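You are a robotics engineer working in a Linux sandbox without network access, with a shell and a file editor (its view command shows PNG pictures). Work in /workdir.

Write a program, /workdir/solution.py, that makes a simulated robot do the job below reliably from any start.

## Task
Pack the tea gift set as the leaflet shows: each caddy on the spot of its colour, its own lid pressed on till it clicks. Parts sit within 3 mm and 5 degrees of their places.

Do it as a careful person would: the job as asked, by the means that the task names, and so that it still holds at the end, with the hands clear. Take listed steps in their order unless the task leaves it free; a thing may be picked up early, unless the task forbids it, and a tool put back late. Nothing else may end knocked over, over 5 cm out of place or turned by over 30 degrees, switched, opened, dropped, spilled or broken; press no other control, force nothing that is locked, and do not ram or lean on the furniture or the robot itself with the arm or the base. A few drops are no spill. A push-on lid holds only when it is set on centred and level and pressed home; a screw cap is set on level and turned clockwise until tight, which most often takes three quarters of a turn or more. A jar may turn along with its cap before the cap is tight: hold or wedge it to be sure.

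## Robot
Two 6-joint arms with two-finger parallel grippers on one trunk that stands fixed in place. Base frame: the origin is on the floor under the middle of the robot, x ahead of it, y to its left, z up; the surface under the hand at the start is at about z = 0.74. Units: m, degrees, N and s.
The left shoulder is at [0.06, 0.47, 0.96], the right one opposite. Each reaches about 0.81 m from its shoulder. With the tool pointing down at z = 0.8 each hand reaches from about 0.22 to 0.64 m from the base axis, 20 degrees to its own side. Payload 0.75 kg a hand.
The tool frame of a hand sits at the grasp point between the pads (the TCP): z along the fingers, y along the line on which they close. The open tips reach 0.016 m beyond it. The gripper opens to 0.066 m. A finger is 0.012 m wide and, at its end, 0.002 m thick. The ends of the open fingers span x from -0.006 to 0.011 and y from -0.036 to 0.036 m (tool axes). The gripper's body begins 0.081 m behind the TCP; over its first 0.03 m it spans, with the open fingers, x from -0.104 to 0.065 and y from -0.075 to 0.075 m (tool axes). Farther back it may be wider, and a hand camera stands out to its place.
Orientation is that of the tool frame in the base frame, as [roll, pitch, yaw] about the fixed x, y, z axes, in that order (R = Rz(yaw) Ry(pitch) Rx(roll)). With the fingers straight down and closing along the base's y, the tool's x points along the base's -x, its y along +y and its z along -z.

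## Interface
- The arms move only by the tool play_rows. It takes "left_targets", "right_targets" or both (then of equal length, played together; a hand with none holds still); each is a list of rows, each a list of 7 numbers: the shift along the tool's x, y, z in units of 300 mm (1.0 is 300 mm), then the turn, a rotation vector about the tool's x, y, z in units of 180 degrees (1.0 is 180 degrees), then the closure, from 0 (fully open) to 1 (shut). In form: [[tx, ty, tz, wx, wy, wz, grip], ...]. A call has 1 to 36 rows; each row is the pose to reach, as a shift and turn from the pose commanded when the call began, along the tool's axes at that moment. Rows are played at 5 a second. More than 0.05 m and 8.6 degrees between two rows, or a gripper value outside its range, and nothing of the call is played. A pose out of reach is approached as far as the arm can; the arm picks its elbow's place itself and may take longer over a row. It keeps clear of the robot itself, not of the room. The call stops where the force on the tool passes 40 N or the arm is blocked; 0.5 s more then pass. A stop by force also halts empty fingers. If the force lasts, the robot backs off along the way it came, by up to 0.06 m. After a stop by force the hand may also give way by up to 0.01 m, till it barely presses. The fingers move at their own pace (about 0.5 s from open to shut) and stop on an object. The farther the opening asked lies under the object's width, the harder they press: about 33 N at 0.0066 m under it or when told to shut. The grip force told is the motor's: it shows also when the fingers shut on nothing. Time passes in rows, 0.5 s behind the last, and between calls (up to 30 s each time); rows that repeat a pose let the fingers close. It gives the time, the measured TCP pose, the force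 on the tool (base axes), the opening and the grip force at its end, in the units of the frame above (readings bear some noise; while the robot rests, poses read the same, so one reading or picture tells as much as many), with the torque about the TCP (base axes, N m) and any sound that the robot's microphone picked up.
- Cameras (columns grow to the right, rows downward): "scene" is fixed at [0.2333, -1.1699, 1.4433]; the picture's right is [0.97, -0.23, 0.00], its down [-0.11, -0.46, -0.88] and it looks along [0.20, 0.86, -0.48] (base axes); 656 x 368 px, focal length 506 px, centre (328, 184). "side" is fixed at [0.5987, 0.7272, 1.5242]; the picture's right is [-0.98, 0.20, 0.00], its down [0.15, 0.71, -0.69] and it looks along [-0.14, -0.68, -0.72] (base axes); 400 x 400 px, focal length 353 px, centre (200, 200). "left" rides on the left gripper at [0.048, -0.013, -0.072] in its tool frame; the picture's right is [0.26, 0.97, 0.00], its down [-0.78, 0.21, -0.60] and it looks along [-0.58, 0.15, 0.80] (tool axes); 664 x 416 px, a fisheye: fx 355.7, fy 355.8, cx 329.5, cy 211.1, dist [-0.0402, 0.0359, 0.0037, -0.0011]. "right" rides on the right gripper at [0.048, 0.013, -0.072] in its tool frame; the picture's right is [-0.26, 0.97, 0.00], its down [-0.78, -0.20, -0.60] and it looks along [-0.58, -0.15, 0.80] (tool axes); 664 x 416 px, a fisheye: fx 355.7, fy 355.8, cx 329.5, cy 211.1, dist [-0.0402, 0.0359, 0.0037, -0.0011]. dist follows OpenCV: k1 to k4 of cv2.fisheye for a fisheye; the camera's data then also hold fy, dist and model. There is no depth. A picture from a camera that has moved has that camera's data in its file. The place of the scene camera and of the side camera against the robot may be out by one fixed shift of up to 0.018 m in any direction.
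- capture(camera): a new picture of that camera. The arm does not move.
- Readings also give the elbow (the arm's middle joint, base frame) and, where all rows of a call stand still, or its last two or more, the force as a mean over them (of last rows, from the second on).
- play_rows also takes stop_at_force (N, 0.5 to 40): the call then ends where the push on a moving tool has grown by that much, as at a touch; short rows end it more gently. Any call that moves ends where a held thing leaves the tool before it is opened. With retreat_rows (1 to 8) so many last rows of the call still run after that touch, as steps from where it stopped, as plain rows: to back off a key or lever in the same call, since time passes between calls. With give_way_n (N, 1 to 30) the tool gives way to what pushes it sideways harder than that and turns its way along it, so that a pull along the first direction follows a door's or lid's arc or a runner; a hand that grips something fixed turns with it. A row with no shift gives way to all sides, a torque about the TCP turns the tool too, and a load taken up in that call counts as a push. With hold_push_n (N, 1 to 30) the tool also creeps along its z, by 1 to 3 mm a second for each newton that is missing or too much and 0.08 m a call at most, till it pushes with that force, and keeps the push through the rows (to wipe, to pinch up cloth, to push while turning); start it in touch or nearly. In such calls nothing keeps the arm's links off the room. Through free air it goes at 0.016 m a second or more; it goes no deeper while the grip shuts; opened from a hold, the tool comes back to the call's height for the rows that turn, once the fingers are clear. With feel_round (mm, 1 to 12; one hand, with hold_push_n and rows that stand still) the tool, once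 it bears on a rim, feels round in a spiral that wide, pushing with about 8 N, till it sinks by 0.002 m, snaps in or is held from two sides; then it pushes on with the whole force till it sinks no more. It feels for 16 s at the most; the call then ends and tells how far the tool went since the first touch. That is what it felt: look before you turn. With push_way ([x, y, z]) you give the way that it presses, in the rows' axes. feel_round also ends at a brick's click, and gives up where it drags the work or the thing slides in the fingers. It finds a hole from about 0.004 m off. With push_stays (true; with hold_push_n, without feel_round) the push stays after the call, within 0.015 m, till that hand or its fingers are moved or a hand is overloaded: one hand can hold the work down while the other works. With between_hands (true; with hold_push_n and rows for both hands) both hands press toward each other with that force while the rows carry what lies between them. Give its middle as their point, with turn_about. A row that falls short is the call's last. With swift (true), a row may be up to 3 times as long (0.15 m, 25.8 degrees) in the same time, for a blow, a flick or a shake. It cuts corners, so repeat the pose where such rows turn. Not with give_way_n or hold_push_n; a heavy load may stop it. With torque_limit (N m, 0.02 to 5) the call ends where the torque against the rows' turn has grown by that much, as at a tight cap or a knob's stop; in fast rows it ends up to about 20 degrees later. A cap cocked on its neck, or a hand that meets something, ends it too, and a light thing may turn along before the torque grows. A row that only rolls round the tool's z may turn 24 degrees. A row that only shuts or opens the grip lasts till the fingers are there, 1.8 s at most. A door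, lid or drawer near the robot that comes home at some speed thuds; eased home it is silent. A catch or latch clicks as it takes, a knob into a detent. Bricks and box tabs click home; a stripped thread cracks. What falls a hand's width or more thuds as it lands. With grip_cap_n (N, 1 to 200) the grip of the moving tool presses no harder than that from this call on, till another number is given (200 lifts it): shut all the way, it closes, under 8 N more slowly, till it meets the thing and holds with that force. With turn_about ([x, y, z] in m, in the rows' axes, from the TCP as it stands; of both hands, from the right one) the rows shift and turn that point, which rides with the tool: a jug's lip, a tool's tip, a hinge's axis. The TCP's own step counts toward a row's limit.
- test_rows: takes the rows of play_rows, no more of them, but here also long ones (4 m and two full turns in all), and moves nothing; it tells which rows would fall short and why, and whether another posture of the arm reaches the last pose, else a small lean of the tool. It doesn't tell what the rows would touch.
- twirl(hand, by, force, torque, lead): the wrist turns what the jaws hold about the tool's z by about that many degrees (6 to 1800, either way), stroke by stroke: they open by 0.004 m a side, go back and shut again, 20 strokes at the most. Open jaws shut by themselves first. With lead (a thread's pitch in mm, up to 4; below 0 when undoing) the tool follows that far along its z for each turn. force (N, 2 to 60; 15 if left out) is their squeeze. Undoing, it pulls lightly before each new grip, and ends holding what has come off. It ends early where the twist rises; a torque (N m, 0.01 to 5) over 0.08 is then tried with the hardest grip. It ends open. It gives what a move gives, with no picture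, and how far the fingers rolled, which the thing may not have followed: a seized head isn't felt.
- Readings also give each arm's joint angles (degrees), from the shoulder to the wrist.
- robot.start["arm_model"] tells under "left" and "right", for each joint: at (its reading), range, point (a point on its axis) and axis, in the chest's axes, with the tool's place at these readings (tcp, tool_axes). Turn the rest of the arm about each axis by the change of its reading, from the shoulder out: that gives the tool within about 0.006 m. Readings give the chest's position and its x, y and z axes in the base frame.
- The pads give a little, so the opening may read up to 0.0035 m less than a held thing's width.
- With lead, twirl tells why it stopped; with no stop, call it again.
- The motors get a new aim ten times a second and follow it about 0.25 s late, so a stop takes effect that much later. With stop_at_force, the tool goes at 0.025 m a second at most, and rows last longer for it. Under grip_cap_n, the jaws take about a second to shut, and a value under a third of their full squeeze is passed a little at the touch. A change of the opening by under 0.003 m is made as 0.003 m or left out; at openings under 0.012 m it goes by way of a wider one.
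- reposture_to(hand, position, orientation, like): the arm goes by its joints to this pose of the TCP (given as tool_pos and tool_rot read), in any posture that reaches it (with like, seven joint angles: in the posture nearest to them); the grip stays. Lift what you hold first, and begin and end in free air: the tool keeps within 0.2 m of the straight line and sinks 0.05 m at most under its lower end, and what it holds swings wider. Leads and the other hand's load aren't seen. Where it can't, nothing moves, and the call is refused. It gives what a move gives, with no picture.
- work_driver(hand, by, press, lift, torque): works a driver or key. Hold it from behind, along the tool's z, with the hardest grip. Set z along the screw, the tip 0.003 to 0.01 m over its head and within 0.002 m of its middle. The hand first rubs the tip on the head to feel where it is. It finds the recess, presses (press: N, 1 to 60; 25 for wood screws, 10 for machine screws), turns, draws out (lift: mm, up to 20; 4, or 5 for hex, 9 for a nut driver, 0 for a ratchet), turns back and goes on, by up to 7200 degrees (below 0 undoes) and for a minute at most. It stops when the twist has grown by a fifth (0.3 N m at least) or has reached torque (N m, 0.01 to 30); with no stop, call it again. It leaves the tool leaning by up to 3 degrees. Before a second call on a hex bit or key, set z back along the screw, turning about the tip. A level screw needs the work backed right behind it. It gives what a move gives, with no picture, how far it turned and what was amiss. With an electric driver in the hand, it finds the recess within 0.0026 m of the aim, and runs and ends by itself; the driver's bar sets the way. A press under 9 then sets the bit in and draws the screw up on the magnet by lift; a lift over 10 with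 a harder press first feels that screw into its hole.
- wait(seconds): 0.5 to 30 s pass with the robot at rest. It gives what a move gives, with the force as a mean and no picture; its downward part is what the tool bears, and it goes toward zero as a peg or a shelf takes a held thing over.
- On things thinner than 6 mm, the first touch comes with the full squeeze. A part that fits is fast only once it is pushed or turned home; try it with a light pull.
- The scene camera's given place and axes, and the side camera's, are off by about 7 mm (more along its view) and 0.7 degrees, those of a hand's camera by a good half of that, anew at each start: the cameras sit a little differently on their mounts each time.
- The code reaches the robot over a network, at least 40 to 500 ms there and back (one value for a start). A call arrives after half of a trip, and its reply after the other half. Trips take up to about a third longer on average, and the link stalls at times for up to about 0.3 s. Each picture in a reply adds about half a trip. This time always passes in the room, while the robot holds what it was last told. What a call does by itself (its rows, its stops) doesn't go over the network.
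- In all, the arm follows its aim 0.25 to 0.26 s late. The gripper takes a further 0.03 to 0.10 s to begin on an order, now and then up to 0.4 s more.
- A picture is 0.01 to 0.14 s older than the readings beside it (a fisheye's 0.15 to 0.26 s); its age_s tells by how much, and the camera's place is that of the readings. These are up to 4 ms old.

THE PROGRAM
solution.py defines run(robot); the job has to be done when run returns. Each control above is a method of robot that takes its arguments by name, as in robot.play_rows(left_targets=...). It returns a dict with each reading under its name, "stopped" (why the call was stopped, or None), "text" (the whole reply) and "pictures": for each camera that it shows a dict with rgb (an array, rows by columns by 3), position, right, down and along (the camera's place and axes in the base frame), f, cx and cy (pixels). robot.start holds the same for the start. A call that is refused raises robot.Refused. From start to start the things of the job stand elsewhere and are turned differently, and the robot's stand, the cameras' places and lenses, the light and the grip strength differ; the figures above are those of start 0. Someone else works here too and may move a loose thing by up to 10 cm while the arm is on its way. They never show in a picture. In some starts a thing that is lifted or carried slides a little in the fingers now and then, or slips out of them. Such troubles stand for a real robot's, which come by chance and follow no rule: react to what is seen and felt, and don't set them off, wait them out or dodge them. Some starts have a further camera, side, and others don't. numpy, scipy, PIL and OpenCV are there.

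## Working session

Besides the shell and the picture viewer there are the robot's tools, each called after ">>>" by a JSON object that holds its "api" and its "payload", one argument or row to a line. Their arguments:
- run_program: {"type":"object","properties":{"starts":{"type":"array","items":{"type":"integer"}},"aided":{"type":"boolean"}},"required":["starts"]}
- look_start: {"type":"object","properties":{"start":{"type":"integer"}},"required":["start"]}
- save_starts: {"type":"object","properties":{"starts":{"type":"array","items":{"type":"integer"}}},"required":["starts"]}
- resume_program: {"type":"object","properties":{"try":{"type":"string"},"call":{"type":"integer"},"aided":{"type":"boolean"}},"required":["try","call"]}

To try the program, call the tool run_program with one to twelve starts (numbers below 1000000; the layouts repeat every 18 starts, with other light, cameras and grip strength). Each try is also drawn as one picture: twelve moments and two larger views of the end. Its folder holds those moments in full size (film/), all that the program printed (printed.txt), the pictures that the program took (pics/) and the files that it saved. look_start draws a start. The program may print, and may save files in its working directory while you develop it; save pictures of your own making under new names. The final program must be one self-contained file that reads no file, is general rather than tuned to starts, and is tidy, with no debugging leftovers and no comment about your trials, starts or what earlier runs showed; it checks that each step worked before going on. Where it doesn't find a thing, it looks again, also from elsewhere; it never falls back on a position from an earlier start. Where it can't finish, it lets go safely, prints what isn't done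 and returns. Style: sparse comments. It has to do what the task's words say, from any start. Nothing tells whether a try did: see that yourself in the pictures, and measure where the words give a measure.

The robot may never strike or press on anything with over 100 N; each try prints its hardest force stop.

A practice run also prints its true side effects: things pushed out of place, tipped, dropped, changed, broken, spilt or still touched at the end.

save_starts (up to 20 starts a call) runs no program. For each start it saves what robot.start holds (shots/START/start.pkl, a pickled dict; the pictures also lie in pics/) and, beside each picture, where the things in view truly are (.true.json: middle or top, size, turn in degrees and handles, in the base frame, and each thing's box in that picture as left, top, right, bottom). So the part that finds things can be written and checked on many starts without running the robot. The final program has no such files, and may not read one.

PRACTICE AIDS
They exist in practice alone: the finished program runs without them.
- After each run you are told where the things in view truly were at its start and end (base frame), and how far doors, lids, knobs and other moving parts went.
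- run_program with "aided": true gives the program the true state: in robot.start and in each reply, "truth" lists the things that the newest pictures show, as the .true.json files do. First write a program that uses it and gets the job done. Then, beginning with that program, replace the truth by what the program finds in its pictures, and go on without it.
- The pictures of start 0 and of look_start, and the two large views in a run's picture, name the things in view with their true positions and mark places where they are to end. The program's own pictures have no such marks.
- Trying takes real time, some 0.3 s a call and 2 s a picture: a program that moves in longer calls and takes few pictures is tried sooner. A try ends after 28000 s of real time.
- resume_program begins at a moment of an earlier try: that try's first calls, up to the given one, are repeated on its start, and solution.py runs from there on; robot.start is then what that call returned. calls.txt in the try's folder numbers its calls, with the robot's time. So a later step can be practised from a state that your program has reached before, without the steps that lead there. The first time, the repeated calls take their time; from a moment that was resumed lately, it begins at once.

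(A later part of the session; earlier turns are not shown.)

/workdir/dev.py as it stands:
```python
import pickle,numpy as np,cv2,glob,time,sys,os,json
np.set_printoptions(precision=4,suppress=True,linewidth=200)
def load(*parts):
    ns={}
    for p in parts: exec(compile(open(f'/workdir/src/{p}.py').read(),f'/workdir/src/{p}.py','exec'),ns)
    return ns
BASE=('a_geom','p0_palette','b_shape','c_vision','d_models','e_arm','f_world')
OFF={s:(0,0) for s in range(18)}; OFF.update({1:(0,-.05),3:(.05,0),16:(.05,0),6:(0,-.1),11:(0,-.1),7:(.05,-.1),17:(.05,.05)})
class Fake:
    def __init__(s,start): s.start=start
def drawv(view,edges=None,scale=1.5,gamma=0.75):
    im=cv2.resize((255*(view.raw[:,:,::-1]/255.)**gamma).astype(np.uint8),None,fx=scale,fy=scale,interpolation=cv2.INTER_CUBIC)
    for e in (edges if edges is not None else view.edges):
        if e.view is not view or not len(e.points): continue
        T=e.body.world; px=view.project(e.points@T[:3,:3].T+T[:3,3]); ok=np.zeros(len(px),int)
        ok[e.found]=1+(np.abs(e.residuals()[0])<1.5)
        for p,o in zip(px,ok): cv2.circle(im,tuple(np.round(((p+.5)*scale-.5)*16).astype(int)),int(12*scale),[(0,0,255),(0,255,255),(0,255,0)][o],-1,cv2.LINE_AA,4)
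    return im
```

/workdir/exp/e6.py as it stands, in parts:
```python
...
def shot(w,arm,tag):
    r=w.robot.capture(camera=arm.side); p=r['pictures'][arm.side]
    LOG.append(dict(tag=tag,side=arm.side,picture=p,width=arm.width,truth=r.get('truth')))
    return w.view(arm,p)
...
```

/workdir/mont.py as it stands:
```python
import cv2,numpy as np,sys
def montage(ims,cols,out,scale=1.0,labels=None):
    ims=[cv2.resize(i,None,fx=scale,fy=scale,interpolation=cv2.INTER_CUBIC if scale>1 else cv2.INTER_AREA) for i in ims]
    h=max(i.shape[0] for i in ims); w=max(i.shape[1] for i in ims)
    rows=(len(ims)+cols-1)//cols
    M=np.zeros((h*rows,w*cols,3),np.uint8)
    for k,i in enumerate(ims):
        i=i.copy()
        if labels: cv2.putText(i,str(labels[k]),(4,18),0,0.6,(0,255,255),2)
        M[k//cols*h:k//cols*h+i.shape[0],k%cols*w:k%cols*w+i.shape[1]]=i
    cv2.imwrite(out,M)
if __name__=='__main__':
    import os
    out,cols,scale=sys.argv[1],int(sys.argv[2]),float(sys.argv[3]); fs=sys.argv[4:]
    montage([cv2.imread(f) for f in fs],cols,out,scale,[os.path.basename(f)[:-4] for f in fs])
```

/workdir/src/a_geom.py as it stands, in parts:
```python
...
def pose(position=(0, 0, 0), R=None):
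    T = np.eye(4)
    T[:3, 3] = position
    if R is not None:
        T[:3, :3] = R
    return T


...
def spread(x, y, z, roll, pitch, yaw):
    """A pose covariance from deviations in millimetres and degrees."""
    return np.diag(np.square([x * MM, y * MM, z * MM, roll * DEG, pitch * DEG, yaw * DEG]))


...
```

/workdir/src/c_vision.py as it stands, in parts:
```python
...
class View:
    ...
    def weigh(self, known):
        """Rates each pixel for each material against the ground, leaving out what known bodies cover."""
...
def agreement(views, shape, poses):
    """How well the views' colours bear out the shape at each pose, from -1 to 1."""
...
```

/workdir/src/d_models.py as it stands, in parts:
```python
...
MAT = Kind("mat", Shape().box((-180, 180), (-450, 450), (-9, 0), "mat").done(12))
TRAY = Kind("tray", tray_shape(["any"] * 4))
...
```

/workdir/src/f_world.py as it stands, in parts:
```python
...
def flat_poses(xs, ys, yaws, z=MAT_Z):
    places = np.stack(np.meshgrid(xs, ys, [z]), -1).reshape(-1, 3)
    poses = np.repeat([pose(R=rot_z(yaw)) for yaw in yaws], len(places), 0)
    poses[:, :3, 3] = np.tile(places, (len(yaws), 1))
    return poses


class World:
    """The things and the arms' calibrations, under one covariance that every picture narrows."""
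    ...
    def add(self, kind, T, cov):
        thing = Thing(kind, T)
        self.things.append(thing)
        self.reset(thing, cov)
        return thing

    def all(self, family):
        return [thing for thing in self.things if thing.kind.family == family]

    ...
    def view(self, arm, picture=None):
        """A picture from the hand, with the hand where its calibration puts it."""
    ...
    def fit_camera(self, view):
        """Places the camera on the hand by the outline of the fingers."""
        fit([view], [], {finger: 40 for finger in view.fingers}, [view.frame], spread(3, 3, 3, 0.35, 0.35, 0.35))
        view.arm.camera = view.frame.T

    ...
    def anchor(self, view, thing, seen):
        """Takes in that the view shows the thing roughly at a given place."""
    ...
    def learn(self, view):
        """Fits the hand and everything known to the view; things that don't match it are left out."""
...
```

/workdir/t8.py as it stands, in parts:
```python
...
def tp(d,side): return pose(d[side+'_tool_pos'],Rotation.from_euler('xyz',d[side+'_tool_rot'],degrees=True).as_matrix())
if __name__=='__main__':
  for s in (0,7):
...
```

View /workdir/runs/008_start19/pics/081_right.png

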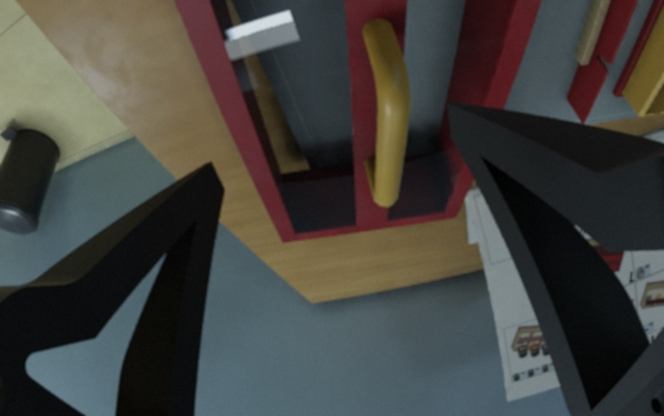

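>>> {"api": "run_program", "payload": {
  "starts": [18,19,20,22,23,24,25,26,27],
  "aided": true
}}

```text
start 18: the program ran to its end; ended at 143 s after 63 calls; force stops 0; side effects: none; picture: runs/009_start18/film.png
truly, at the start (base frame, m): long divider middle [0.485, -0.22, 0.765], turned 0.0 degrees; short divider middle [0.33, -0.02, 0.765], turned -90.0 degrees; short divider middle [0.37, -0.02, 0.765], turned -90.0 degrees; short divider middle [0.41, -0.02, 0.765], turned -90.0 degrees; green tea caddy middle [0.518, 0.427, 0.778], turned -141.0 degrees; tea cup middle [0.639, 0.237, 0.773], turned 40.0 degrees; blue tea caddy middle [0.525, 0.28, 0.778], turned -90.0 degrees; tea cup middle [0.525, 0.195, 0.773], turned -90.0 degrees; orange tea caddy middle [0.619, 0.444, 0.775], turned 30.0 degrees; tea cup middle [0.431, 0.208, 0.773], turned 61.0 degrees; black tea caddy middle [0.423, 0.378, 0.778], turned -74.0 degrees; tea cup middle [0.31, 0.414, 0.773], turned 24.0 degrees; case cover middle [0.487, -0.41, 0.803], turned -1.0 degrees; green caddy lid middle [0.597, 0.329, 0.756], turned 73.0 degrees; blue caddy lid middle [0.325, 0.342, 0.756], turned -86.0 degrees; orange caddy lid middle [0.355, 0.186, 0.756], turned -81.0 degrees
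truly, at the end (base frame, m): long divider middle [0.485, -0.22, 0.765], turned 0.0 degrees; short divider middle [0.33, -0.02, 0.765], turned -90.0 degrees; short divider middle [0.37, -0.02, 0.765], turned -90.0 degrees; short divider middle [0.41, -0.02, 0.765], turned -90.0 degrees; green tea caddy middle [0.518, 0.427, 0.778], turned -141.0 degrees; tea cup middle [0.639, 0.237, 0.773], turned 40.0 degrees; blue tea caddy middle [0.525, 0.28, 0.778], turned -90.0 degrees; tea cup middle [0.525, 0.195, 0.773], turned -90.0 degrees; orange tea caddy middle [0.619, 0.444, 0.775], turned 30.0 degrees; tea cup middle [0.431, 0.208, 0.773], turned 61.0 degrees; black tea caddy middle [0.423, 0.378, 0.778], turned -74.0 degrees; tea cup middle [0.31, 0.414, 0.773], turned 24.0 degrees; case cover middle [0.487, -0.41, 0.803], turned -1.0 degrees; green caddy lid middle [0.597, 0.329, 0.756], turned 73.0 degrees; blue caddy lid middle [0.325, 0.342, 0.756], turned -86.0 degrees; orange caddy lid middle [0.355, 0.186, 0.756], turned -81.0 degrees
[ 0.5355 -0.0868  0.749 ]
[ 0.5436 -0.0533  0.749 ]

start 19: the program ran to its end; ended at 152 s after 63 calls; force stops 0; side effects: none; picture: runs/009_start19/film.png
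truly, at the start (base frame, m): long divider middle [0.485, -0.27, 0.765], turned 0.0 degrees; short divider middle [0.33, -0.07, 0.765], turned -90.0 degrees; short divider middle [0.37, -0.07, 0.765], turned -90.0 degrees; short divider middle [0.41, -0.07, 0.765], turned -90.0 degrees; green tea caddy middle [0.445, 0.267, 0.778], turned 146.0 degrees; tea cup middle [0.603, 0.164, 0.773], turned 12.0 degrees; blue tea caddy middle [0.679, 0.299, 0.775], turned -165.0 degrees; tea cup middle [0.399, 0.438, 0.763], turned -15.0 degrees; orange tea caddy middle [0.441, 0.151, 0.778], turned -26.0 degrees; tea cup middle [0.381, 0.043, 0.773], turned 75.0 degrees; black tea caddy middle [0.321, 0.222, 0.778], turned -15.0 degrees; tea cup middle [0.345, -0.186, 0.773], turned 54.0 degrees; case cover middle [0.518, -0.457, 0.803], turned 172.0 degrees; green caddy lid middle [0.534, 0.313, 0.756], turned -122.0 degrees; blue caddy lid middle [0.466, 0.4, 0.752], turned -1.0 degrees; orange caddy lid middle [0.579, 0.395, 0.753], turned 111.0 degrees
truly, at the end (base frame, m): long divider middle [0.485, -0.27, 0.765], turned 0.0 degrees; short divider middle [0.33, -0.07, 0.765], turned -90.0 degrees; short divider middle [0.37, -0.07, 0.765], turned -90.0 degrees; short divider middle [0.41, -0.07, 0.765], turned -90.0 degrees; green tea caddy middle [0.445, 0.267, 0.778], turned 146.0 degrees; tea cup middle [0.603, 0.164, 0.773], turned 12.0 degrees; blue tea caddy middle [0.679, 0.299, 0.775], turned -165.0 degrees; tea cup middle [0.399, 0.438, 0.763], turned -15.0 degrees; orange tea caddy middle [0.441, 0.151, 0.778], turned -26.0 degrees; tea cup middle [0.381, 0.043, 0.773], turned 75.0 degrees; black tea caddy middle [0.321, 0.222, 0.778], turned -15.0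 degrees; tea cup middle [0.345, -0.186, 0.773], turned 54.0 degrees; case cover middle [0.518, -0.457, 0.803], turned 172.0 degrees; green caddy lid middle [0.534, 0.313, 0.756], turned -122.0 degrees; blue caddy lid middle [0.466, 0.4, 0.752], turned -1.0 degrees; orange caddy lid middle [0.579, 0.395, 0.753], turned 111.0 degrees
[ 0.5508 -0.0608  0.749 ]
[ 0.546  -0.0635  0.749 ]

start 20: the program ran to its end; ended at 122 s after 63 calls; force stops 0; side effects: none; picture: runs/009_start20/film.png
truly, at the start (base frame, m): long divider middle [0.485, -0.22, 0.765], turned 0.0 degrees; short divider middle [0.33, -0.02, 0.765], turned -90.0 degrees; short divider middle [0.37, -0.02, 0.765], turned -90.0 degrees; short divider middle [0.41, -0.02, 0.765], turned -90.0 degrees; green tea caddy middle [0.605, 0.28, 0.778], turned -90.0 degrees; tea cup middle [0.589, 0.176, 0.773], turned -80.0 degrees; blue tea caddy middle [0.525, 0.28, 0.778], turned -90.0 degrees; tea cup middle [0.373, 0.449, 0.764], turned 15.0 degrees; orange tea caddy middle [0.388, 0.29, 0.778], turned 0.0 degrees; tea cup middle [0.362, 0.373, 0.773], turned 165.0 degrees; black tea caddy middle [0.361, 0.122, 0.778], turned 43.0 degrees; tea cup middle [0.349, 0.215, 0.773], turned -141.0 degrees; case cover middle [0.474, -0.38, 0.803], turned -15.0 degrees; green caddy lid middle [0.643, 0.436, 0.754], turned 112.0 degrees; blue caddy lid middle [0.517, 0.396, 0.756], turned 52.0 degrees; orange caddy lid middle [0.445, 0.365, 0.756], turned 90.0 degrees
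truly, at the end (base frame, m): long divider middle [0.485, -0.22, 0.765], turned 0.0 degrees; short divider middle [0.33, -0.02, 0.765], turned -90.0 degrees; short divider middle [0.37, -0.02, 0.765], turned -90.0 degrees; short divider middle [0.41, -0.02, 0.765], turned -90.0 degrees; green tea caddy middle [0.605, 0.28, 0.778], turned -90.0 degrees; tea cup middle [0.589, 0.176, 0.773], turned -80.0 degrees; blue tea caddy middle [0.525, 0.28, 0.778], turned -90.0 degrees; tea cup middle [0.373, 0.449, 0.764], turned 15.0 degrees; orange tea caddy middle [0.388, 0.29, 0.778], turned 0.0 degrees; tea cup middle [0.362, 0.373, 0.773], turned 165.0 degrees; black tea caddy middle [0.361, 0.122, 0.778], turned 43.0 degrees; tea cup middle [0.349, 0.215, 0.773], turned -141.0 degrees; case cover middle [0.474, -0.38, 0.803], turned -15.0 degrees; green caddy lid middle [0.643, 0.436, 0.754], turned 112.0 degrees; blue caddy lid middle [0.517, 0.396, 0.756], turned 52.0 degrees; orange caddy lid middle [0.445, 0.365, 0.756], turned 90.0 degrees
[ 0.5452 -0.018   0.749 ]
[0.5423 0.0122 0.749 ]

start 22: the program ran to its end; ended at 117 s after 63 calls; force stops 0; side effects: none; picture: runs/009_start22/film.png
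truly, at the start (base frame, m): long divider middle [0.485, -0.22, 0.765], turned 0.0 degrees; short divider middle [0.33, -0.02, 0.765], turned -90.0 degrees; short divider middle [0.37, -0.02, 0.765], turned -90.0 degrees; short divider middle [0.41, -0.02, 0.765], turned -90.0 degrees; green tea caddy middle [0.592, 0.28, 0.778], turned 1.0 degrees; tea cup middle [0.633, 0.198, 0.773], turned 177.0 degrees; blue tea caddy middle [0.644, 0.361, 0.778], turned -146.0 degrees; tea cup middle [0.517, 0.235, 0.773], turned -25.0 degrees; orange tea caddy middle [0.568, 0.444, 0.775], turned 83.0 degrees; tea cup middle [0.425, 0.261, 0.773], turned 140.0 degrees; black tea caddy middle [0.316, 0.099, 0.778], turned 166.0 degrees; tea cup middle [0.33, 0.173, 0.773], turned 163.0 degrees; case cover middle [0.434, -0.406, 0.803], turned -121.0 degrees; green caddy lid middle [0.652, 0.447, 0.752], turned -28.0 degrees; blue caddy lid middle [0.518, 0.319, 0.756], turned 14.0 degrees; orange caddy lid middle [0.331, 0.25, 0.756], turned -71.0 degrees
truly, at the end (base frame, m): long divider middle [0.485, -0.22, 0.765], turned 0.0 degrees; short divider middle [0.33, -0.02, 0.765], turned -90.0 degrees; short divider middle [0.37, -0.02, 0.765], turned -90.0 degrees; short divider middle [0.41, -0.02, 0.765], turned -90.0 degrees; green tea caddy middle [0.592, 0.28, 0.778], turned 1.0 degrees; tea cup middle [0.633, 0.198, 0.773], turned 177.0 degrees; blue tea caddy middle [0.644, 0.361, 0.778], turned -146.0 degrees; tea cup middle [0.517, 0.235, 0.773], turned -25.0 degrees; orange tea caddy middle [0.568, 0.444, 0.775], turned 83.0 degrees; tea cup middle [0.425, 0.261, 0.773], turned 140.0 degrees; black tea caddy middle [0.316, 0.099, 0.778], turned 166.0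 degrees; tea cup middle [0.33, 0.173, 0.773], turned 163.0 degrees; case cover middle [0.434, -0.406, 0.803], turned -121.0 degrees; green caddy lid middle [0.652, 0.447, 0.752], turned -28.0 degrees; blue caddy lid middle [0.518, 0.319, 0.756], turned 14.0 degrees; orange caddy lid middle [0.331, 0.25, 0.756], turned -71.0 degrees
[ 0.5337 -0.0232  0.749 ]
[0.5364 0.0087 0.749 ]

start 23: the program ran to its end; ended at 122 s after 63 calls; force stops 0; side effects: none; picture: runs/009_start23/film.png
truly, at the start (base frame, m): long divider middle [0.485, -0.22, 0.765], turned 0.0 degrees; short divider middle [0.33, -0.02, 0.765], turned -90.0 degrees; short divider middle [0.37, -0.02, 0.765], turned -90.0 degrees; short divider middle [0.41, -0.02, 0.765], turned -90.0 degrees; green tea caddy middle [0.615, 0.31, 0.778], turned -131.0 degrees; tea cup middle [0.638, 0.199, 0.773], turned 134.0 degrees; blue tea caddy middle [0.346, 0.369, 0.778], turned 169.0 degrees; tea cup middle [0.478, 0.186, 0.773], turned -76.0 degrees; orange tea caddy middle [0.445, 0.28, 0.778], turned -90.0 degrees; tea cup middle [0.394, 0.105, 0.773], turned -23.0 degrees; black tea caddy middle [0.414, 0.453, 0.773], turned -55.0 degrees; tea cup middle [0.349, 0.249, 0.773], turned 43.0 degrees; case cover middle [0.509, -0.43, 0.803], turned 77.0 degrees; green caddy lid middle [0.622, 0.435, 0.755], turned -96.0 degrees; blue caddy lid middle [0.509, 0.425, 0.756], turned 95.0 degrees; orange caddy lid middle [0.309, 0.144, 0.756], turned -59.0 degrees
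truly, at the end (base frame, m): long divider middle [0.485, -0.22, 0.765], turned 0.0 degrees; short divider middle [0.33, -0.02, 0.765], turned -90.0 degrees; short divider middle [0.37, -0.02, 0.765], turned -90.0 degrees; short divider middle [0.41, -0.02, 0.765], turned -90.0 degrees; green tea caddy middle [0.615, 0.31, 0.778], turned -131.0 degrees; tea cup middle [0.638, 0.199, 0.773], turned 134.0 degrees; blue tea caddy middle [0.346, 0.369, 0.778], turned 169.0 degrees; tea cup middle [0.478, 0.186, 0.773], turned -76.0 degrees; orange tea caddy middle [0.445, 0.28, 0.778], turned -90.0 degrees; tea cup middle [0.394, 0.105, 0.773], turned -23.0 degrees; black tea caddy middle [0.414, 0.453, 0.773], turned -55.0 degrees; tea cup middle [0.349, 0.249, 0.773], turned 43.0 degrees; case cover middle [0.509, -0.43, 0.803], turned 77.0 degrees; green caddy lid middle [0.622, 0.435, 0.755], turned -96.0 degrees; blue caddy lid middle [0.509, 0.425, 0.756], turned 95.0 degrees; orange caddy lid middle [0.309, 0.144, 0.756], turned -59.0 degrees
[ 0.5517 -0.094   0.749 ]
[ 0.5657 -0.0464  0.749 ]

start 24: the program ran to its end; ended at 128 s after 63 calls; force stops 0; side effects: none; picture: runs/009_start24/film.png
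truly, at the start (base frame, m): long divider middle [0.485, -0.32, 0.765], turned 0.0 degrees; short divider middle [0.33, -0.12, 0.765], turned -90.0 degrees; short divider middle [0.37, -0.12, 0.765], turned -90.0 degrees; short divider middle [0.41, -0.12, 0.765], turned -90.0 degrees; green tea caddy middle [0.531, 0.121, 0.778], turned 15.0 degrees; tea cup middle [0.634, 0.095, 0.773], turned 38.0 degrees; blue tea caddy middle [0.528, 0.345, 0.775], turned 176.0 degrees; tea cup middle [0.618, 0.35, 0.765], turned -116.0 degrees; orange tea caddy middle [0.405, -0.011, 0.778], turned -6.0 degrees; tea cup middle [0.445, 0.095, 0.773], turned -90.0 degrees; black tea caddy middle [0.335, 0.124, 0.778], turned 39.0 degrees; tea cup middle [0.333, 0.051, 0.773], turned -4.0 degrees; case cover middle [0.45, -0.524, 0.803], turned 33.0 degrees; green caddy lid middle [0.661, 0.19, 0.756], turned 169.0 degrees; blue caddy lid middle [0.349, 0.214, 0.756], turned 155.0 degrees; orange caddy lid middle [0.49, 0.198, 0.756], turned 160.0 degrees
truly, at the end (base frame, m): long divider middle [0.485, -0.32, 0.765], turned 0.0 degrees; short divider middle [0.33, -0.12, 0.765], turned -90.0 degrees; short divider middle [0.37, -0.12, 0.765], turned -90.0 degrees; short divider middle [0.41, -0.12, 0.765], turned -90.0 degrees; green tea caddy middle [0.531, 0.121, 0.778], turned 15.0 degrees; tea cup middle [0.634, 0.095, 0.773], turned 38.0 degrees; blue tea caddy middle [0.528, 0.345, 0.775], turned 176.0 degrees; tea cup middle [0.618, 0.35, 0.765], turned -116.0 degrees; orange tea caddy middle [0.405, -0.011, 0.778], turned -6.0 degrees; tea cup middle [0.445, 0.095, 0.773], turned -90.0 degrees; black tea caddy middle [0.335, 0.124, 0.778], turned 39.0 degrees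; tea cup middle [0.333, 0.051, 0.773], turned -4.0 degrees; case cover middle [0.45, -0.524, 0.803], turned 33.0 degrees; green caddy lid middle [0.661, 0.19, 0.756], turned 169.0 degrees; blue caddy lid middle [0.349, 0.214, 0.756], turned 155.0 degrees; orange caddy lid middle [0.49, 0.198, 0.756], turned 160.0 degrees
[ 0.5348 -0.1297  0.749 ]
[ 0.5443 -0.1197  0.749 ]

start 25: the program ran to its end; ended at 124 s after 63 calls; force stops 0; side effects: none; picture: runs/009_start25/film.png
truly, at the start (base frame, m): long divider middle [0.535, -0.32, 0.765], turned 0.0 degrees; short divider middle [0.38, -0.12, 0.765], turned -90.0 degrees; short divider middle [0.42, -0.12, 0.765], turned -90.0 degrees; short divider middle [0.46, -0.12, 0.765], turned -90.0 degrees; green tea caddy middle [0.655, 0.18, 0.778], turned -90.0 degrees; tea cup middle [0.667, 0.08, 0.773], turned 178.0 degrees; blue tea caddy middle [0.647, 0.344, 0.775], turned -85.0 degrees; tea cup middle [0.575, 0.095, 0.773], turned -90.0 degrees; orange tea caddy middle [0.469, 0.016, 0.778], turned 156.0 degrees; tea cup middle [0.443, 0.108, 0.773], turned -90.0 degrees; black tea caddy middle [0.357, 0.191, 0.778], turned 90.0 degrees; tea cup middle [0.366, 0.086, 0.773], turned -36.0 degrees; case cover middle [0.587, -0.532, 0.803], turned 113.0 degrees; green caddy lid middle [0.692, 0.262, 0.756], turned -159.0 degrees; blue caddy lid middle [0.546, 0.235, 0.756], turned 57.0 degrees; orange caddy lid middle [0.471, 0.254, 0.756], turned 7.0 degrees
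truly, at the end (base frame, m): long divider middle [0.535, -0.32, 0.765], turned 0.0 degrees; short divider middle [0.38, -0.12, 0.765], turned -90.0 degrees; short divider middle [0.42, -0.12, 0.765], turned -90.0 degrees; short divider middle [0.46, -0.12, 0.765], turned -90.0 degrees; green tea caddy middle [0.655, 0.18, 0.778], turned -90.0 degrees; tea cup middle [0.667, 0.08, 0.773], turned 178.0 degrees; blue tea caddy middle [0.647, 0.344, 0.775], turned -85.0 degrees; tea cup middle [0.575, 0.095, 0.773], turned -90.0 degrees; orange tea caddy middle [0.469, 0.016, 0.778], turned 156.0 degrees; tea cup middle [0.443, 0.108, 0.773], turned -90.0 degrees; black tea caddy middle [0.357, 0.191, 0.778], turned 90.0 degrees; tea cup middle [0.366, 0.086, 0.773], turned -36.0 degrees; case cover middle [0.587, -0.532, 0.803], turned 113.0 degrees; green caddy lid middle [0.692, 0.262, 0.756], turned -159.0 degrees; blue caddy lid middle [0.546, 0.235, 0.756], turned 57.0 degrees; orange caddy lid middle [0.471, 0.254, 0.756], turned 7.0 degrees
[ 0.5945 -0.1187  0.749 ]
[ 0.5963 -0.1202  0.749 ]

start 26: the program ran to its end; ended at 149 s after 63 calls; force stops 0; side effects: none; picture: runs/009_start26/film.png
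truly, at the start (base frame, m): long divider middle [0.485, -0.22, 0.765], turned 0.0 degrees; short divider middle [0.33, -0.02, 0.765], turned -90.0 degrees; short divider middle [0.37, -0.02, 0.765], turned -90.0 degrees; short divider middle [0.41, -0.02, 0.765], turned -90.0 degrees; green tea caddy middle [0.635, 0.263, 0.778], turned -73.0 degrees; tea cup middle [0.605, 0.195, 0.773], turned -90.0 degrees; blue tea caddy middle [0.458, 0.275, 0.778], turned -116.0 degrees; tea cup middle [0.541, 0.364, 0.773], turned -176.0 degrees; orange tea caddy middle [0.312, 0.444, 0.775], turned -44.0 degrees; tea cup middle [0.431, 0.473, 0.764], turned 17.0 degrees; black tea caddy middle [0.343, 0.247, 0.778], turned 153.0 degrees; tea cup middle [0.364, 0.164, 0.773], turned -139.0 degrees; case cover middle [0.546, -0.396, 0.803], turned -173.0 degrees; green caddy lid middle [0.658, 0.352, 0.756], turned -133.0 degrees; blue caddy lid middle [0.524, 0.446, 0.752], turned 165.0 degrees; orange caddy lid middle [0.473, 0.194, 0.756], turned 153.0 degrees
truly, at the end (base frame, m): long divider middle [0.485, -0.22, 0.765], turned 0.0 degrees; short divider middle [0.33, -0.02, 0.765], turned -90.0 degrees; short divider middle [0.37, -0.02, 0.765], turned -90.0 degrees; short divider middle [0.41, -0.02, 0.765], turned -90.0 degrees; green tea caddy middle [0.635, 0.263, 0.778], turned -73.0 degrees; tea cup middle [0.605, 0.195, 0.773], turned -90.0 degrees; blue tea caddy middle [0.458, 0.275, 0.778], turned -116.0 degrees; tea cup middle [0.541, 0.364, 0.773], turned -176.0 degrees; orange tea caddy middle [0.312, 0.444, 0.775], turned -44.0 degrees; tea cup middle [0.431, 0.473, 0.764], turned 17.0 degrees; black tea caddy middle [0.343, 0.247, 0.778],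 turned 153.0 degrees; tea cup middle [0.364, 0.164, 0.773], turned -139.0 degrees; case cover middle [0.546, -0.396, 0.803], turned -173.0 degrees; green caddy lid middle [0.658, 0.352, 0.756], turned -133.0 degrees; blue caddy lid middle [0.524, 0.446, 0.752], turned 165.0 degrees; orange caddy lid middle [0.473, 0.194, 0.756], turned 153.0 degrees
[ 0.5362 -0.0174  0.749 ]
[0.5417 0.0151 0.749 ]

start 27: the program ran to its end; ended at 126 s after 63 calls; force stops 0; side effects: none; picture: runs/009_start27/film.png
truly, at the start (base frame, m): long divider middle [0.485, -0.22, 0.765], turned 0.0 degrees; short divider middle [0.33, -0.02, 0.765], turned -90.0 degrees; short divider middle [0.37, -0.02, 0.765], turned -90.0 degrees; short divider middle [0.41, -0.02, 0.765], turned -90.0 degrees; green tea caddy middle [0.593, 0.291, 0.778], turned 87.0 degrees; tea cup middle [0.631, 0.169, 0.773], turned -163.0 degrees; blue tea caddy middle [0.516, 0.316, 0.778], turned -173.0 degrees; tea cup middle [0.553, 0.483, 0.763], turned 3.0 degrees; orange tea caddy middle [0.366, 0.12, 0.778], turned 5.0 degrees; tea cup middle [0.507, 0.175, 0.773], turned 66.0 degrees; black tea caddy middle [0.399, 0.428, 0.778], turned 6.0 degrees; tea cup middle [0.448, 0.356, 0.773], turned 93.0 degrees; case cover middle [0.524, -0.356, 0.803], turned -20.0 degrees; green caddy lid middle [0.647, 0.381, 0.756], turned -159.0 degrees; blue caddy lid middle [0.352, 0.289, 0.756], turned 25.0 degrees; orange caddy lid middle [0.47, 0.439, 0.754], turned -164.0 degrees
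truly, at the end (base frame, m): long divider middle [0.485, -0.22, 0.765], turned 0.0 degrees; short divider middle [0.33, -0.02, 0.765], turned -90.0 degrees; short divider middle [0.37, -0.02, 0.765], turned -90.0 degrees; short divider middle [0.41, -0.02, 0.765], turned -90.0 degrees; green tea caddy middle [0.593, 0.291, 0.778], turned 87.0 degrees; tea cup middle [0.631, 0.169, 0.773], turned -163.0 degrees; blue tea caddy middle [0.516, 0.316, 0.778], turned -173.0 degrees; tea cup middle [0.553, 0.483, 0.763], turned 3.0 degrees; orange tea caddy middle [0.366, 0.12, 0.778], turned 5.0 degrees; tea cup middle [0.507, 0.175, 0.773], turned 66.0 degrees; black tea caddy middle [0.399, 0.428, 0.778], turned 6.0 degrees; tea cup middle [0.448, 0.356, 0.773], turned 93.0 degrees; case cover middle [0.524, -0.356, 0.803], turned -20.0 degrees; green caddy lid middle [0.647, 0.381, 0.756], turned -159.0 degrees; blue caddy lid middle [0.352, 0.289, 0.756], turned 25.0 degrees; orange caddy lid middle [0.47, 0.439, 0.754], turned -164.0 degrees
[ 0.5472 -0.0159  0.749 ]
[ 0.5445 -0.0153  0.749 ]
```

```bash
cd /workdir; cat > rp.py <<'E'
from dev import *
globals().update(load(*BASE))
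def logs(): 
    return {int(f.split('start')[1].split('/')[0]):f for f in sorted(glob.glob('runs/0*/log.pkl')) if int(f[5:8])>=8 and int(f[5:8])<=10}
def replay(s,verbose=True):
    start,LOG=pickle.load(open(logs()[s],'rb'))
    w=World(Fake(start)); A={a.side:a for a in w.arms}; views=[]
    for arm in w.arms: w.fit_camera(w.view(arm,start['pictures'][arm.side]))
    tray=None
    for L in LOG:
        arm=A[L['side']]; arm.width=L['width']; v=w.view(arm,L['picture']); v.tag=L['tag']
        if L['tag']=='first':
            v.weigh([])
            P=flat_poses(np.arange(.40,.75,.012),np.arange(-.3,.25,.012),(-6,0,6)); sc=agreement([v],TRAY.shape,P); T=P[sc.argmax()]
            if verbose: print('  first',T[:3,3],sc.max())
            if tray is None:
                tray=w.add(TRAY,T,spread(50,50,.01,.001,.001,5)); w.add(MAT,T@pose([-.055,0,0]),spread(30,30,.01,.001,.001,5))
            w.anchor(v,tray,T[:3,3])
        w.learn(v); views.append(v)
        if verbose: print(arm.side,L['tag'],tray.matched,tray.expected,w.all('mat')[0].matched,w.all('mat')[0].expected,tray.T[:3,3])
    return w,views,start
if __name__=='__main__':
    from mont import montage
    s=int(sys.argv[1]); w,views,start=replay(s)
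    montage([drawv(v,scale=1) for v in views if v.tag in('first','tray')][:12],3,'v/a.png',0.9)
E
python rp.py 18
```

```text
  first [ 0.532 -0.084  0.749] 0.11053463617960611
left first 233 304 54 60 [ 0.5273 -0.0951  0.749 ]
left tray 197 304 44 69 [ 0.5358 -0.0872  0.749 ]
left tray 251 331 2 3 [ 0.535  -0.0878  0.749 ]
left tray 202 280 44 55 [ 0.535  -0.0877  0.749 ]
left tray 202 258 38 39 [ 0.535  -0.0876  0.749 ]
left area 226 400 68 80 [ 0.5353 -0.0869  0.749 ]
left area 1 19 23 31 [ 0.5352 -0.087   0.749 ]
left area 15 47 60 67 [ 0.5351 -0.0869  0.749 ]
left area 0 0 10 16 [ 0.5354 -0.0873  0.749 ]
left area 0 0 20 38 [ 0.5355 -0.0872  0.749 ]
left close 0 0 6 18 [ 0.5356 -0.0871  0.749 ]
left close 0 0 6 19 [ 0.5356 -0.0871  0.749 ]
left close 0 0 17 25 [ 0.5356 -0.0869  0.749 ]
left close 0 0 20 30 [ 0.5355 -0.0868  0.749 ]
left close 4 36 12 28 [ 0.5355 -0.0868  0.749 ]
  first [ 0.532 -0.06   0.749] 0.1595155491548426
right first 359 377 48 68 [ 0.5566 -0.0563  0.749 ]
right tray 310 315 44 74 [ 0.556  -0.0557  0.749 ]
right tray 324 330 23 23 [ 0.5545 -0.054   0.749 ]
right tray 278 287 10 17 [ 0.5501 -0.0532  0.749 ]
right tray 296 299 48 66 [ 0.5497 -0.0534  0.749 ]
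right area 310 313 50 82 [ 0.5463 -0.0539  0.749 ]
right area 101 103 20 34 [ 0.5447 -0.0534  0.749 ]
right area 242 243 58 74 [ 0.5441 -0.0535  0.749 ]
right area 11 11 8 17 [ 0.5438 -0.0533  0.749 ]
right area 0 0 7 45 [ 0.5438 -0.0533  0.749 ]
right close 20 20 0 30 [ 0.5437 -0.0533  0.749 ]
right close 66 67 35 64 [ 0.5436 -0.0532  0.749 ]
right close 23 23 4 29 [ 0.5436 -0.0533  0.749 ]
```

View /workdir/v/a.png

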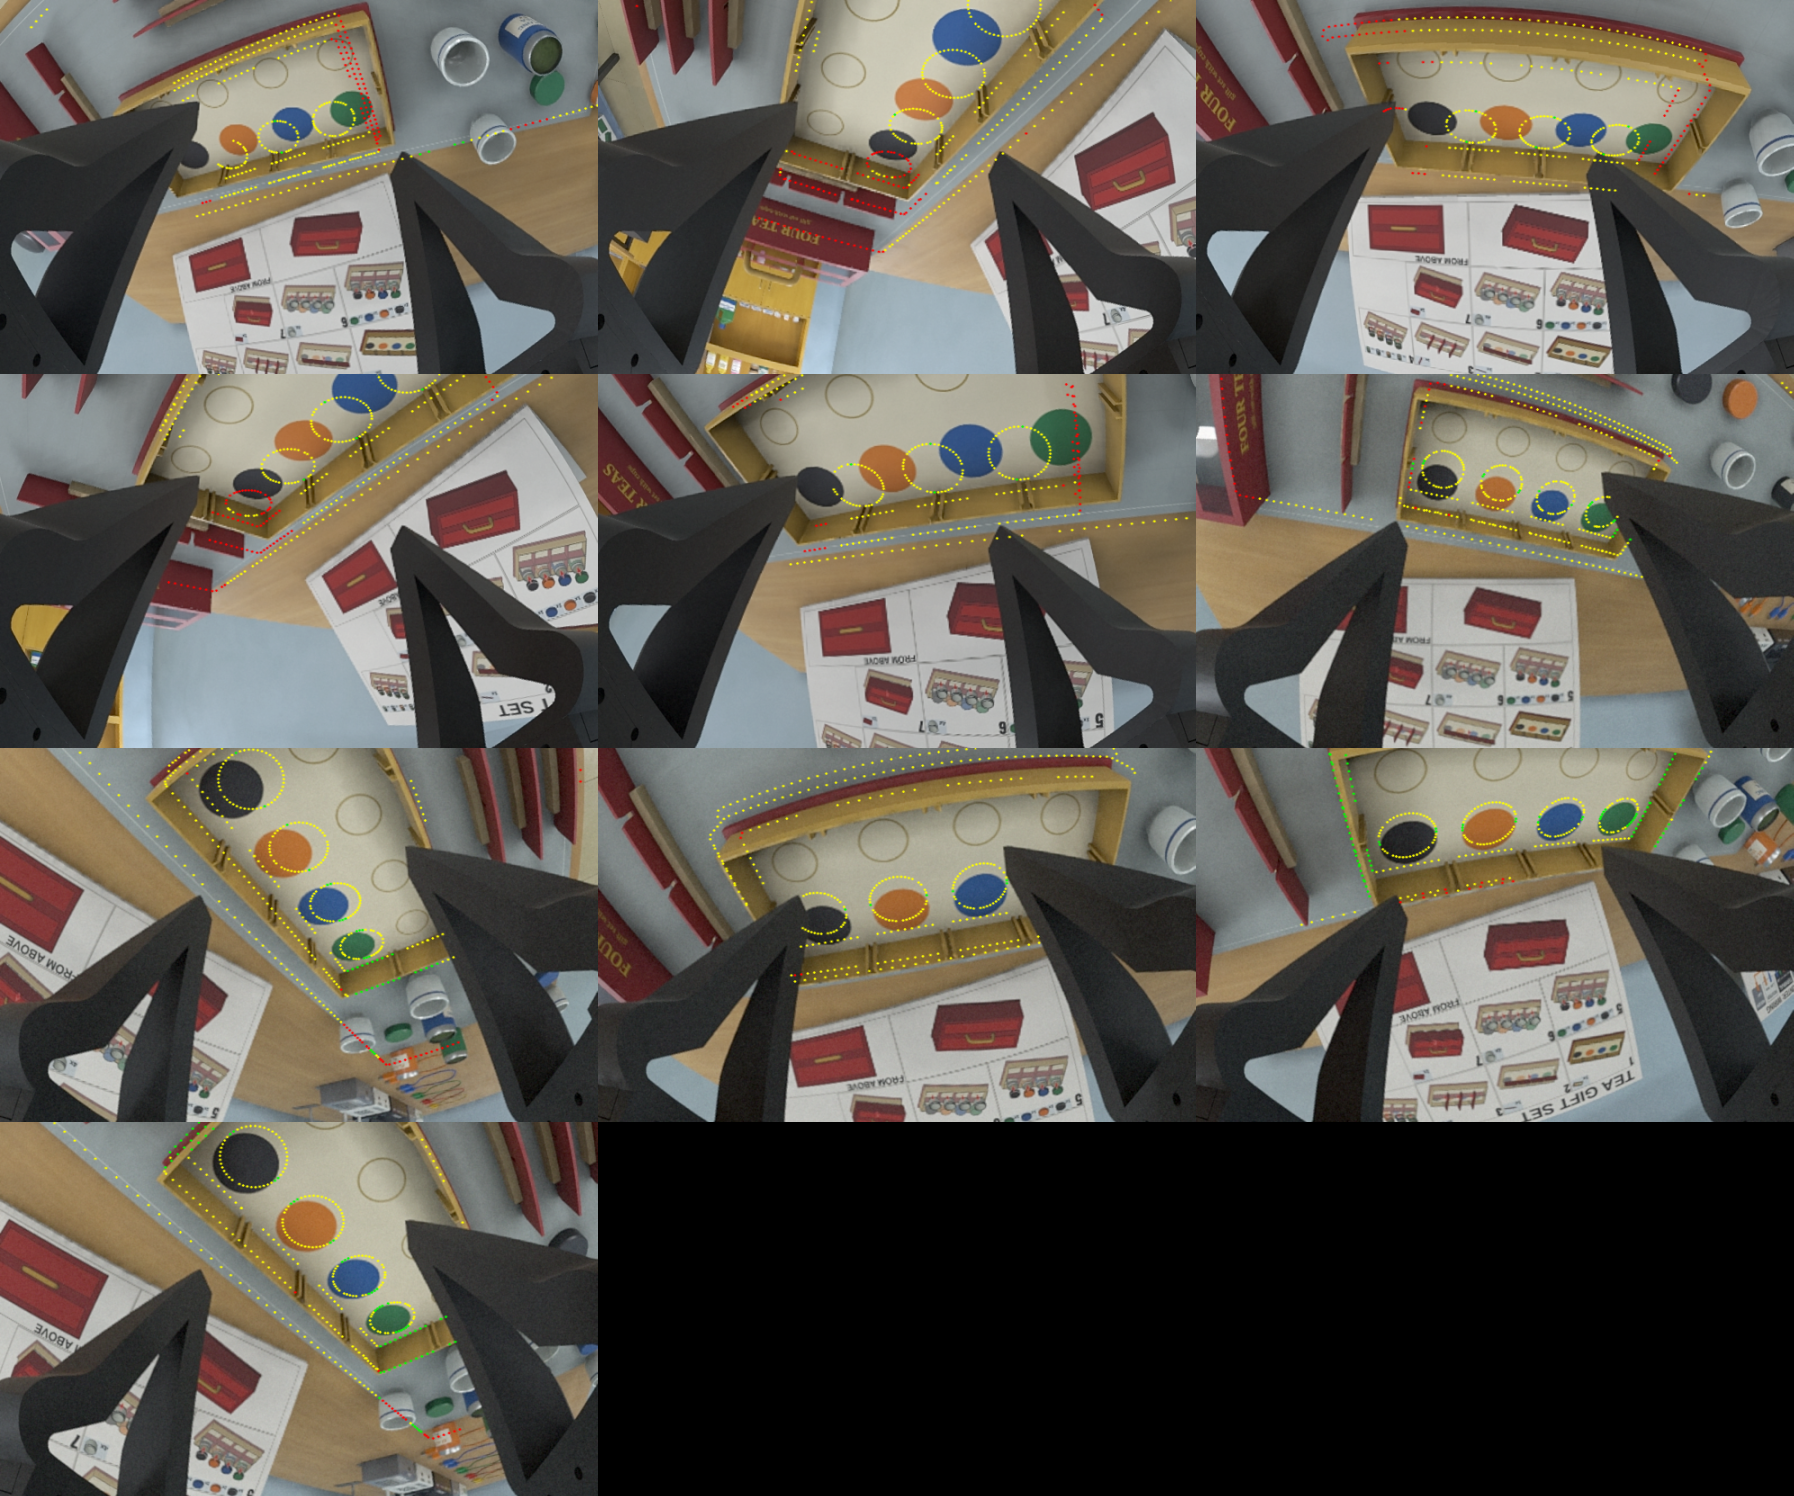

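```bash
cd /workdir && cat > t13.py <<'E'
from rp import *
from mont import montage
ims=[]
for s in (19,21,27,26):
    start,LOG=pickle.load(open(logs()[s],'rb'))
    C=[L for L in LOG if L['tag']=='close' and L['side']=='left'][:3]
    for L in C:
        im=L['picture']['rgb'][0:260,150:520,::-1]
        ims.append((255*(im/255.)**0.8).astype(np.uint8))
montage(ims,3,'v/a.png',1.7)
E
python t13.py
```

```text
(no output)
```

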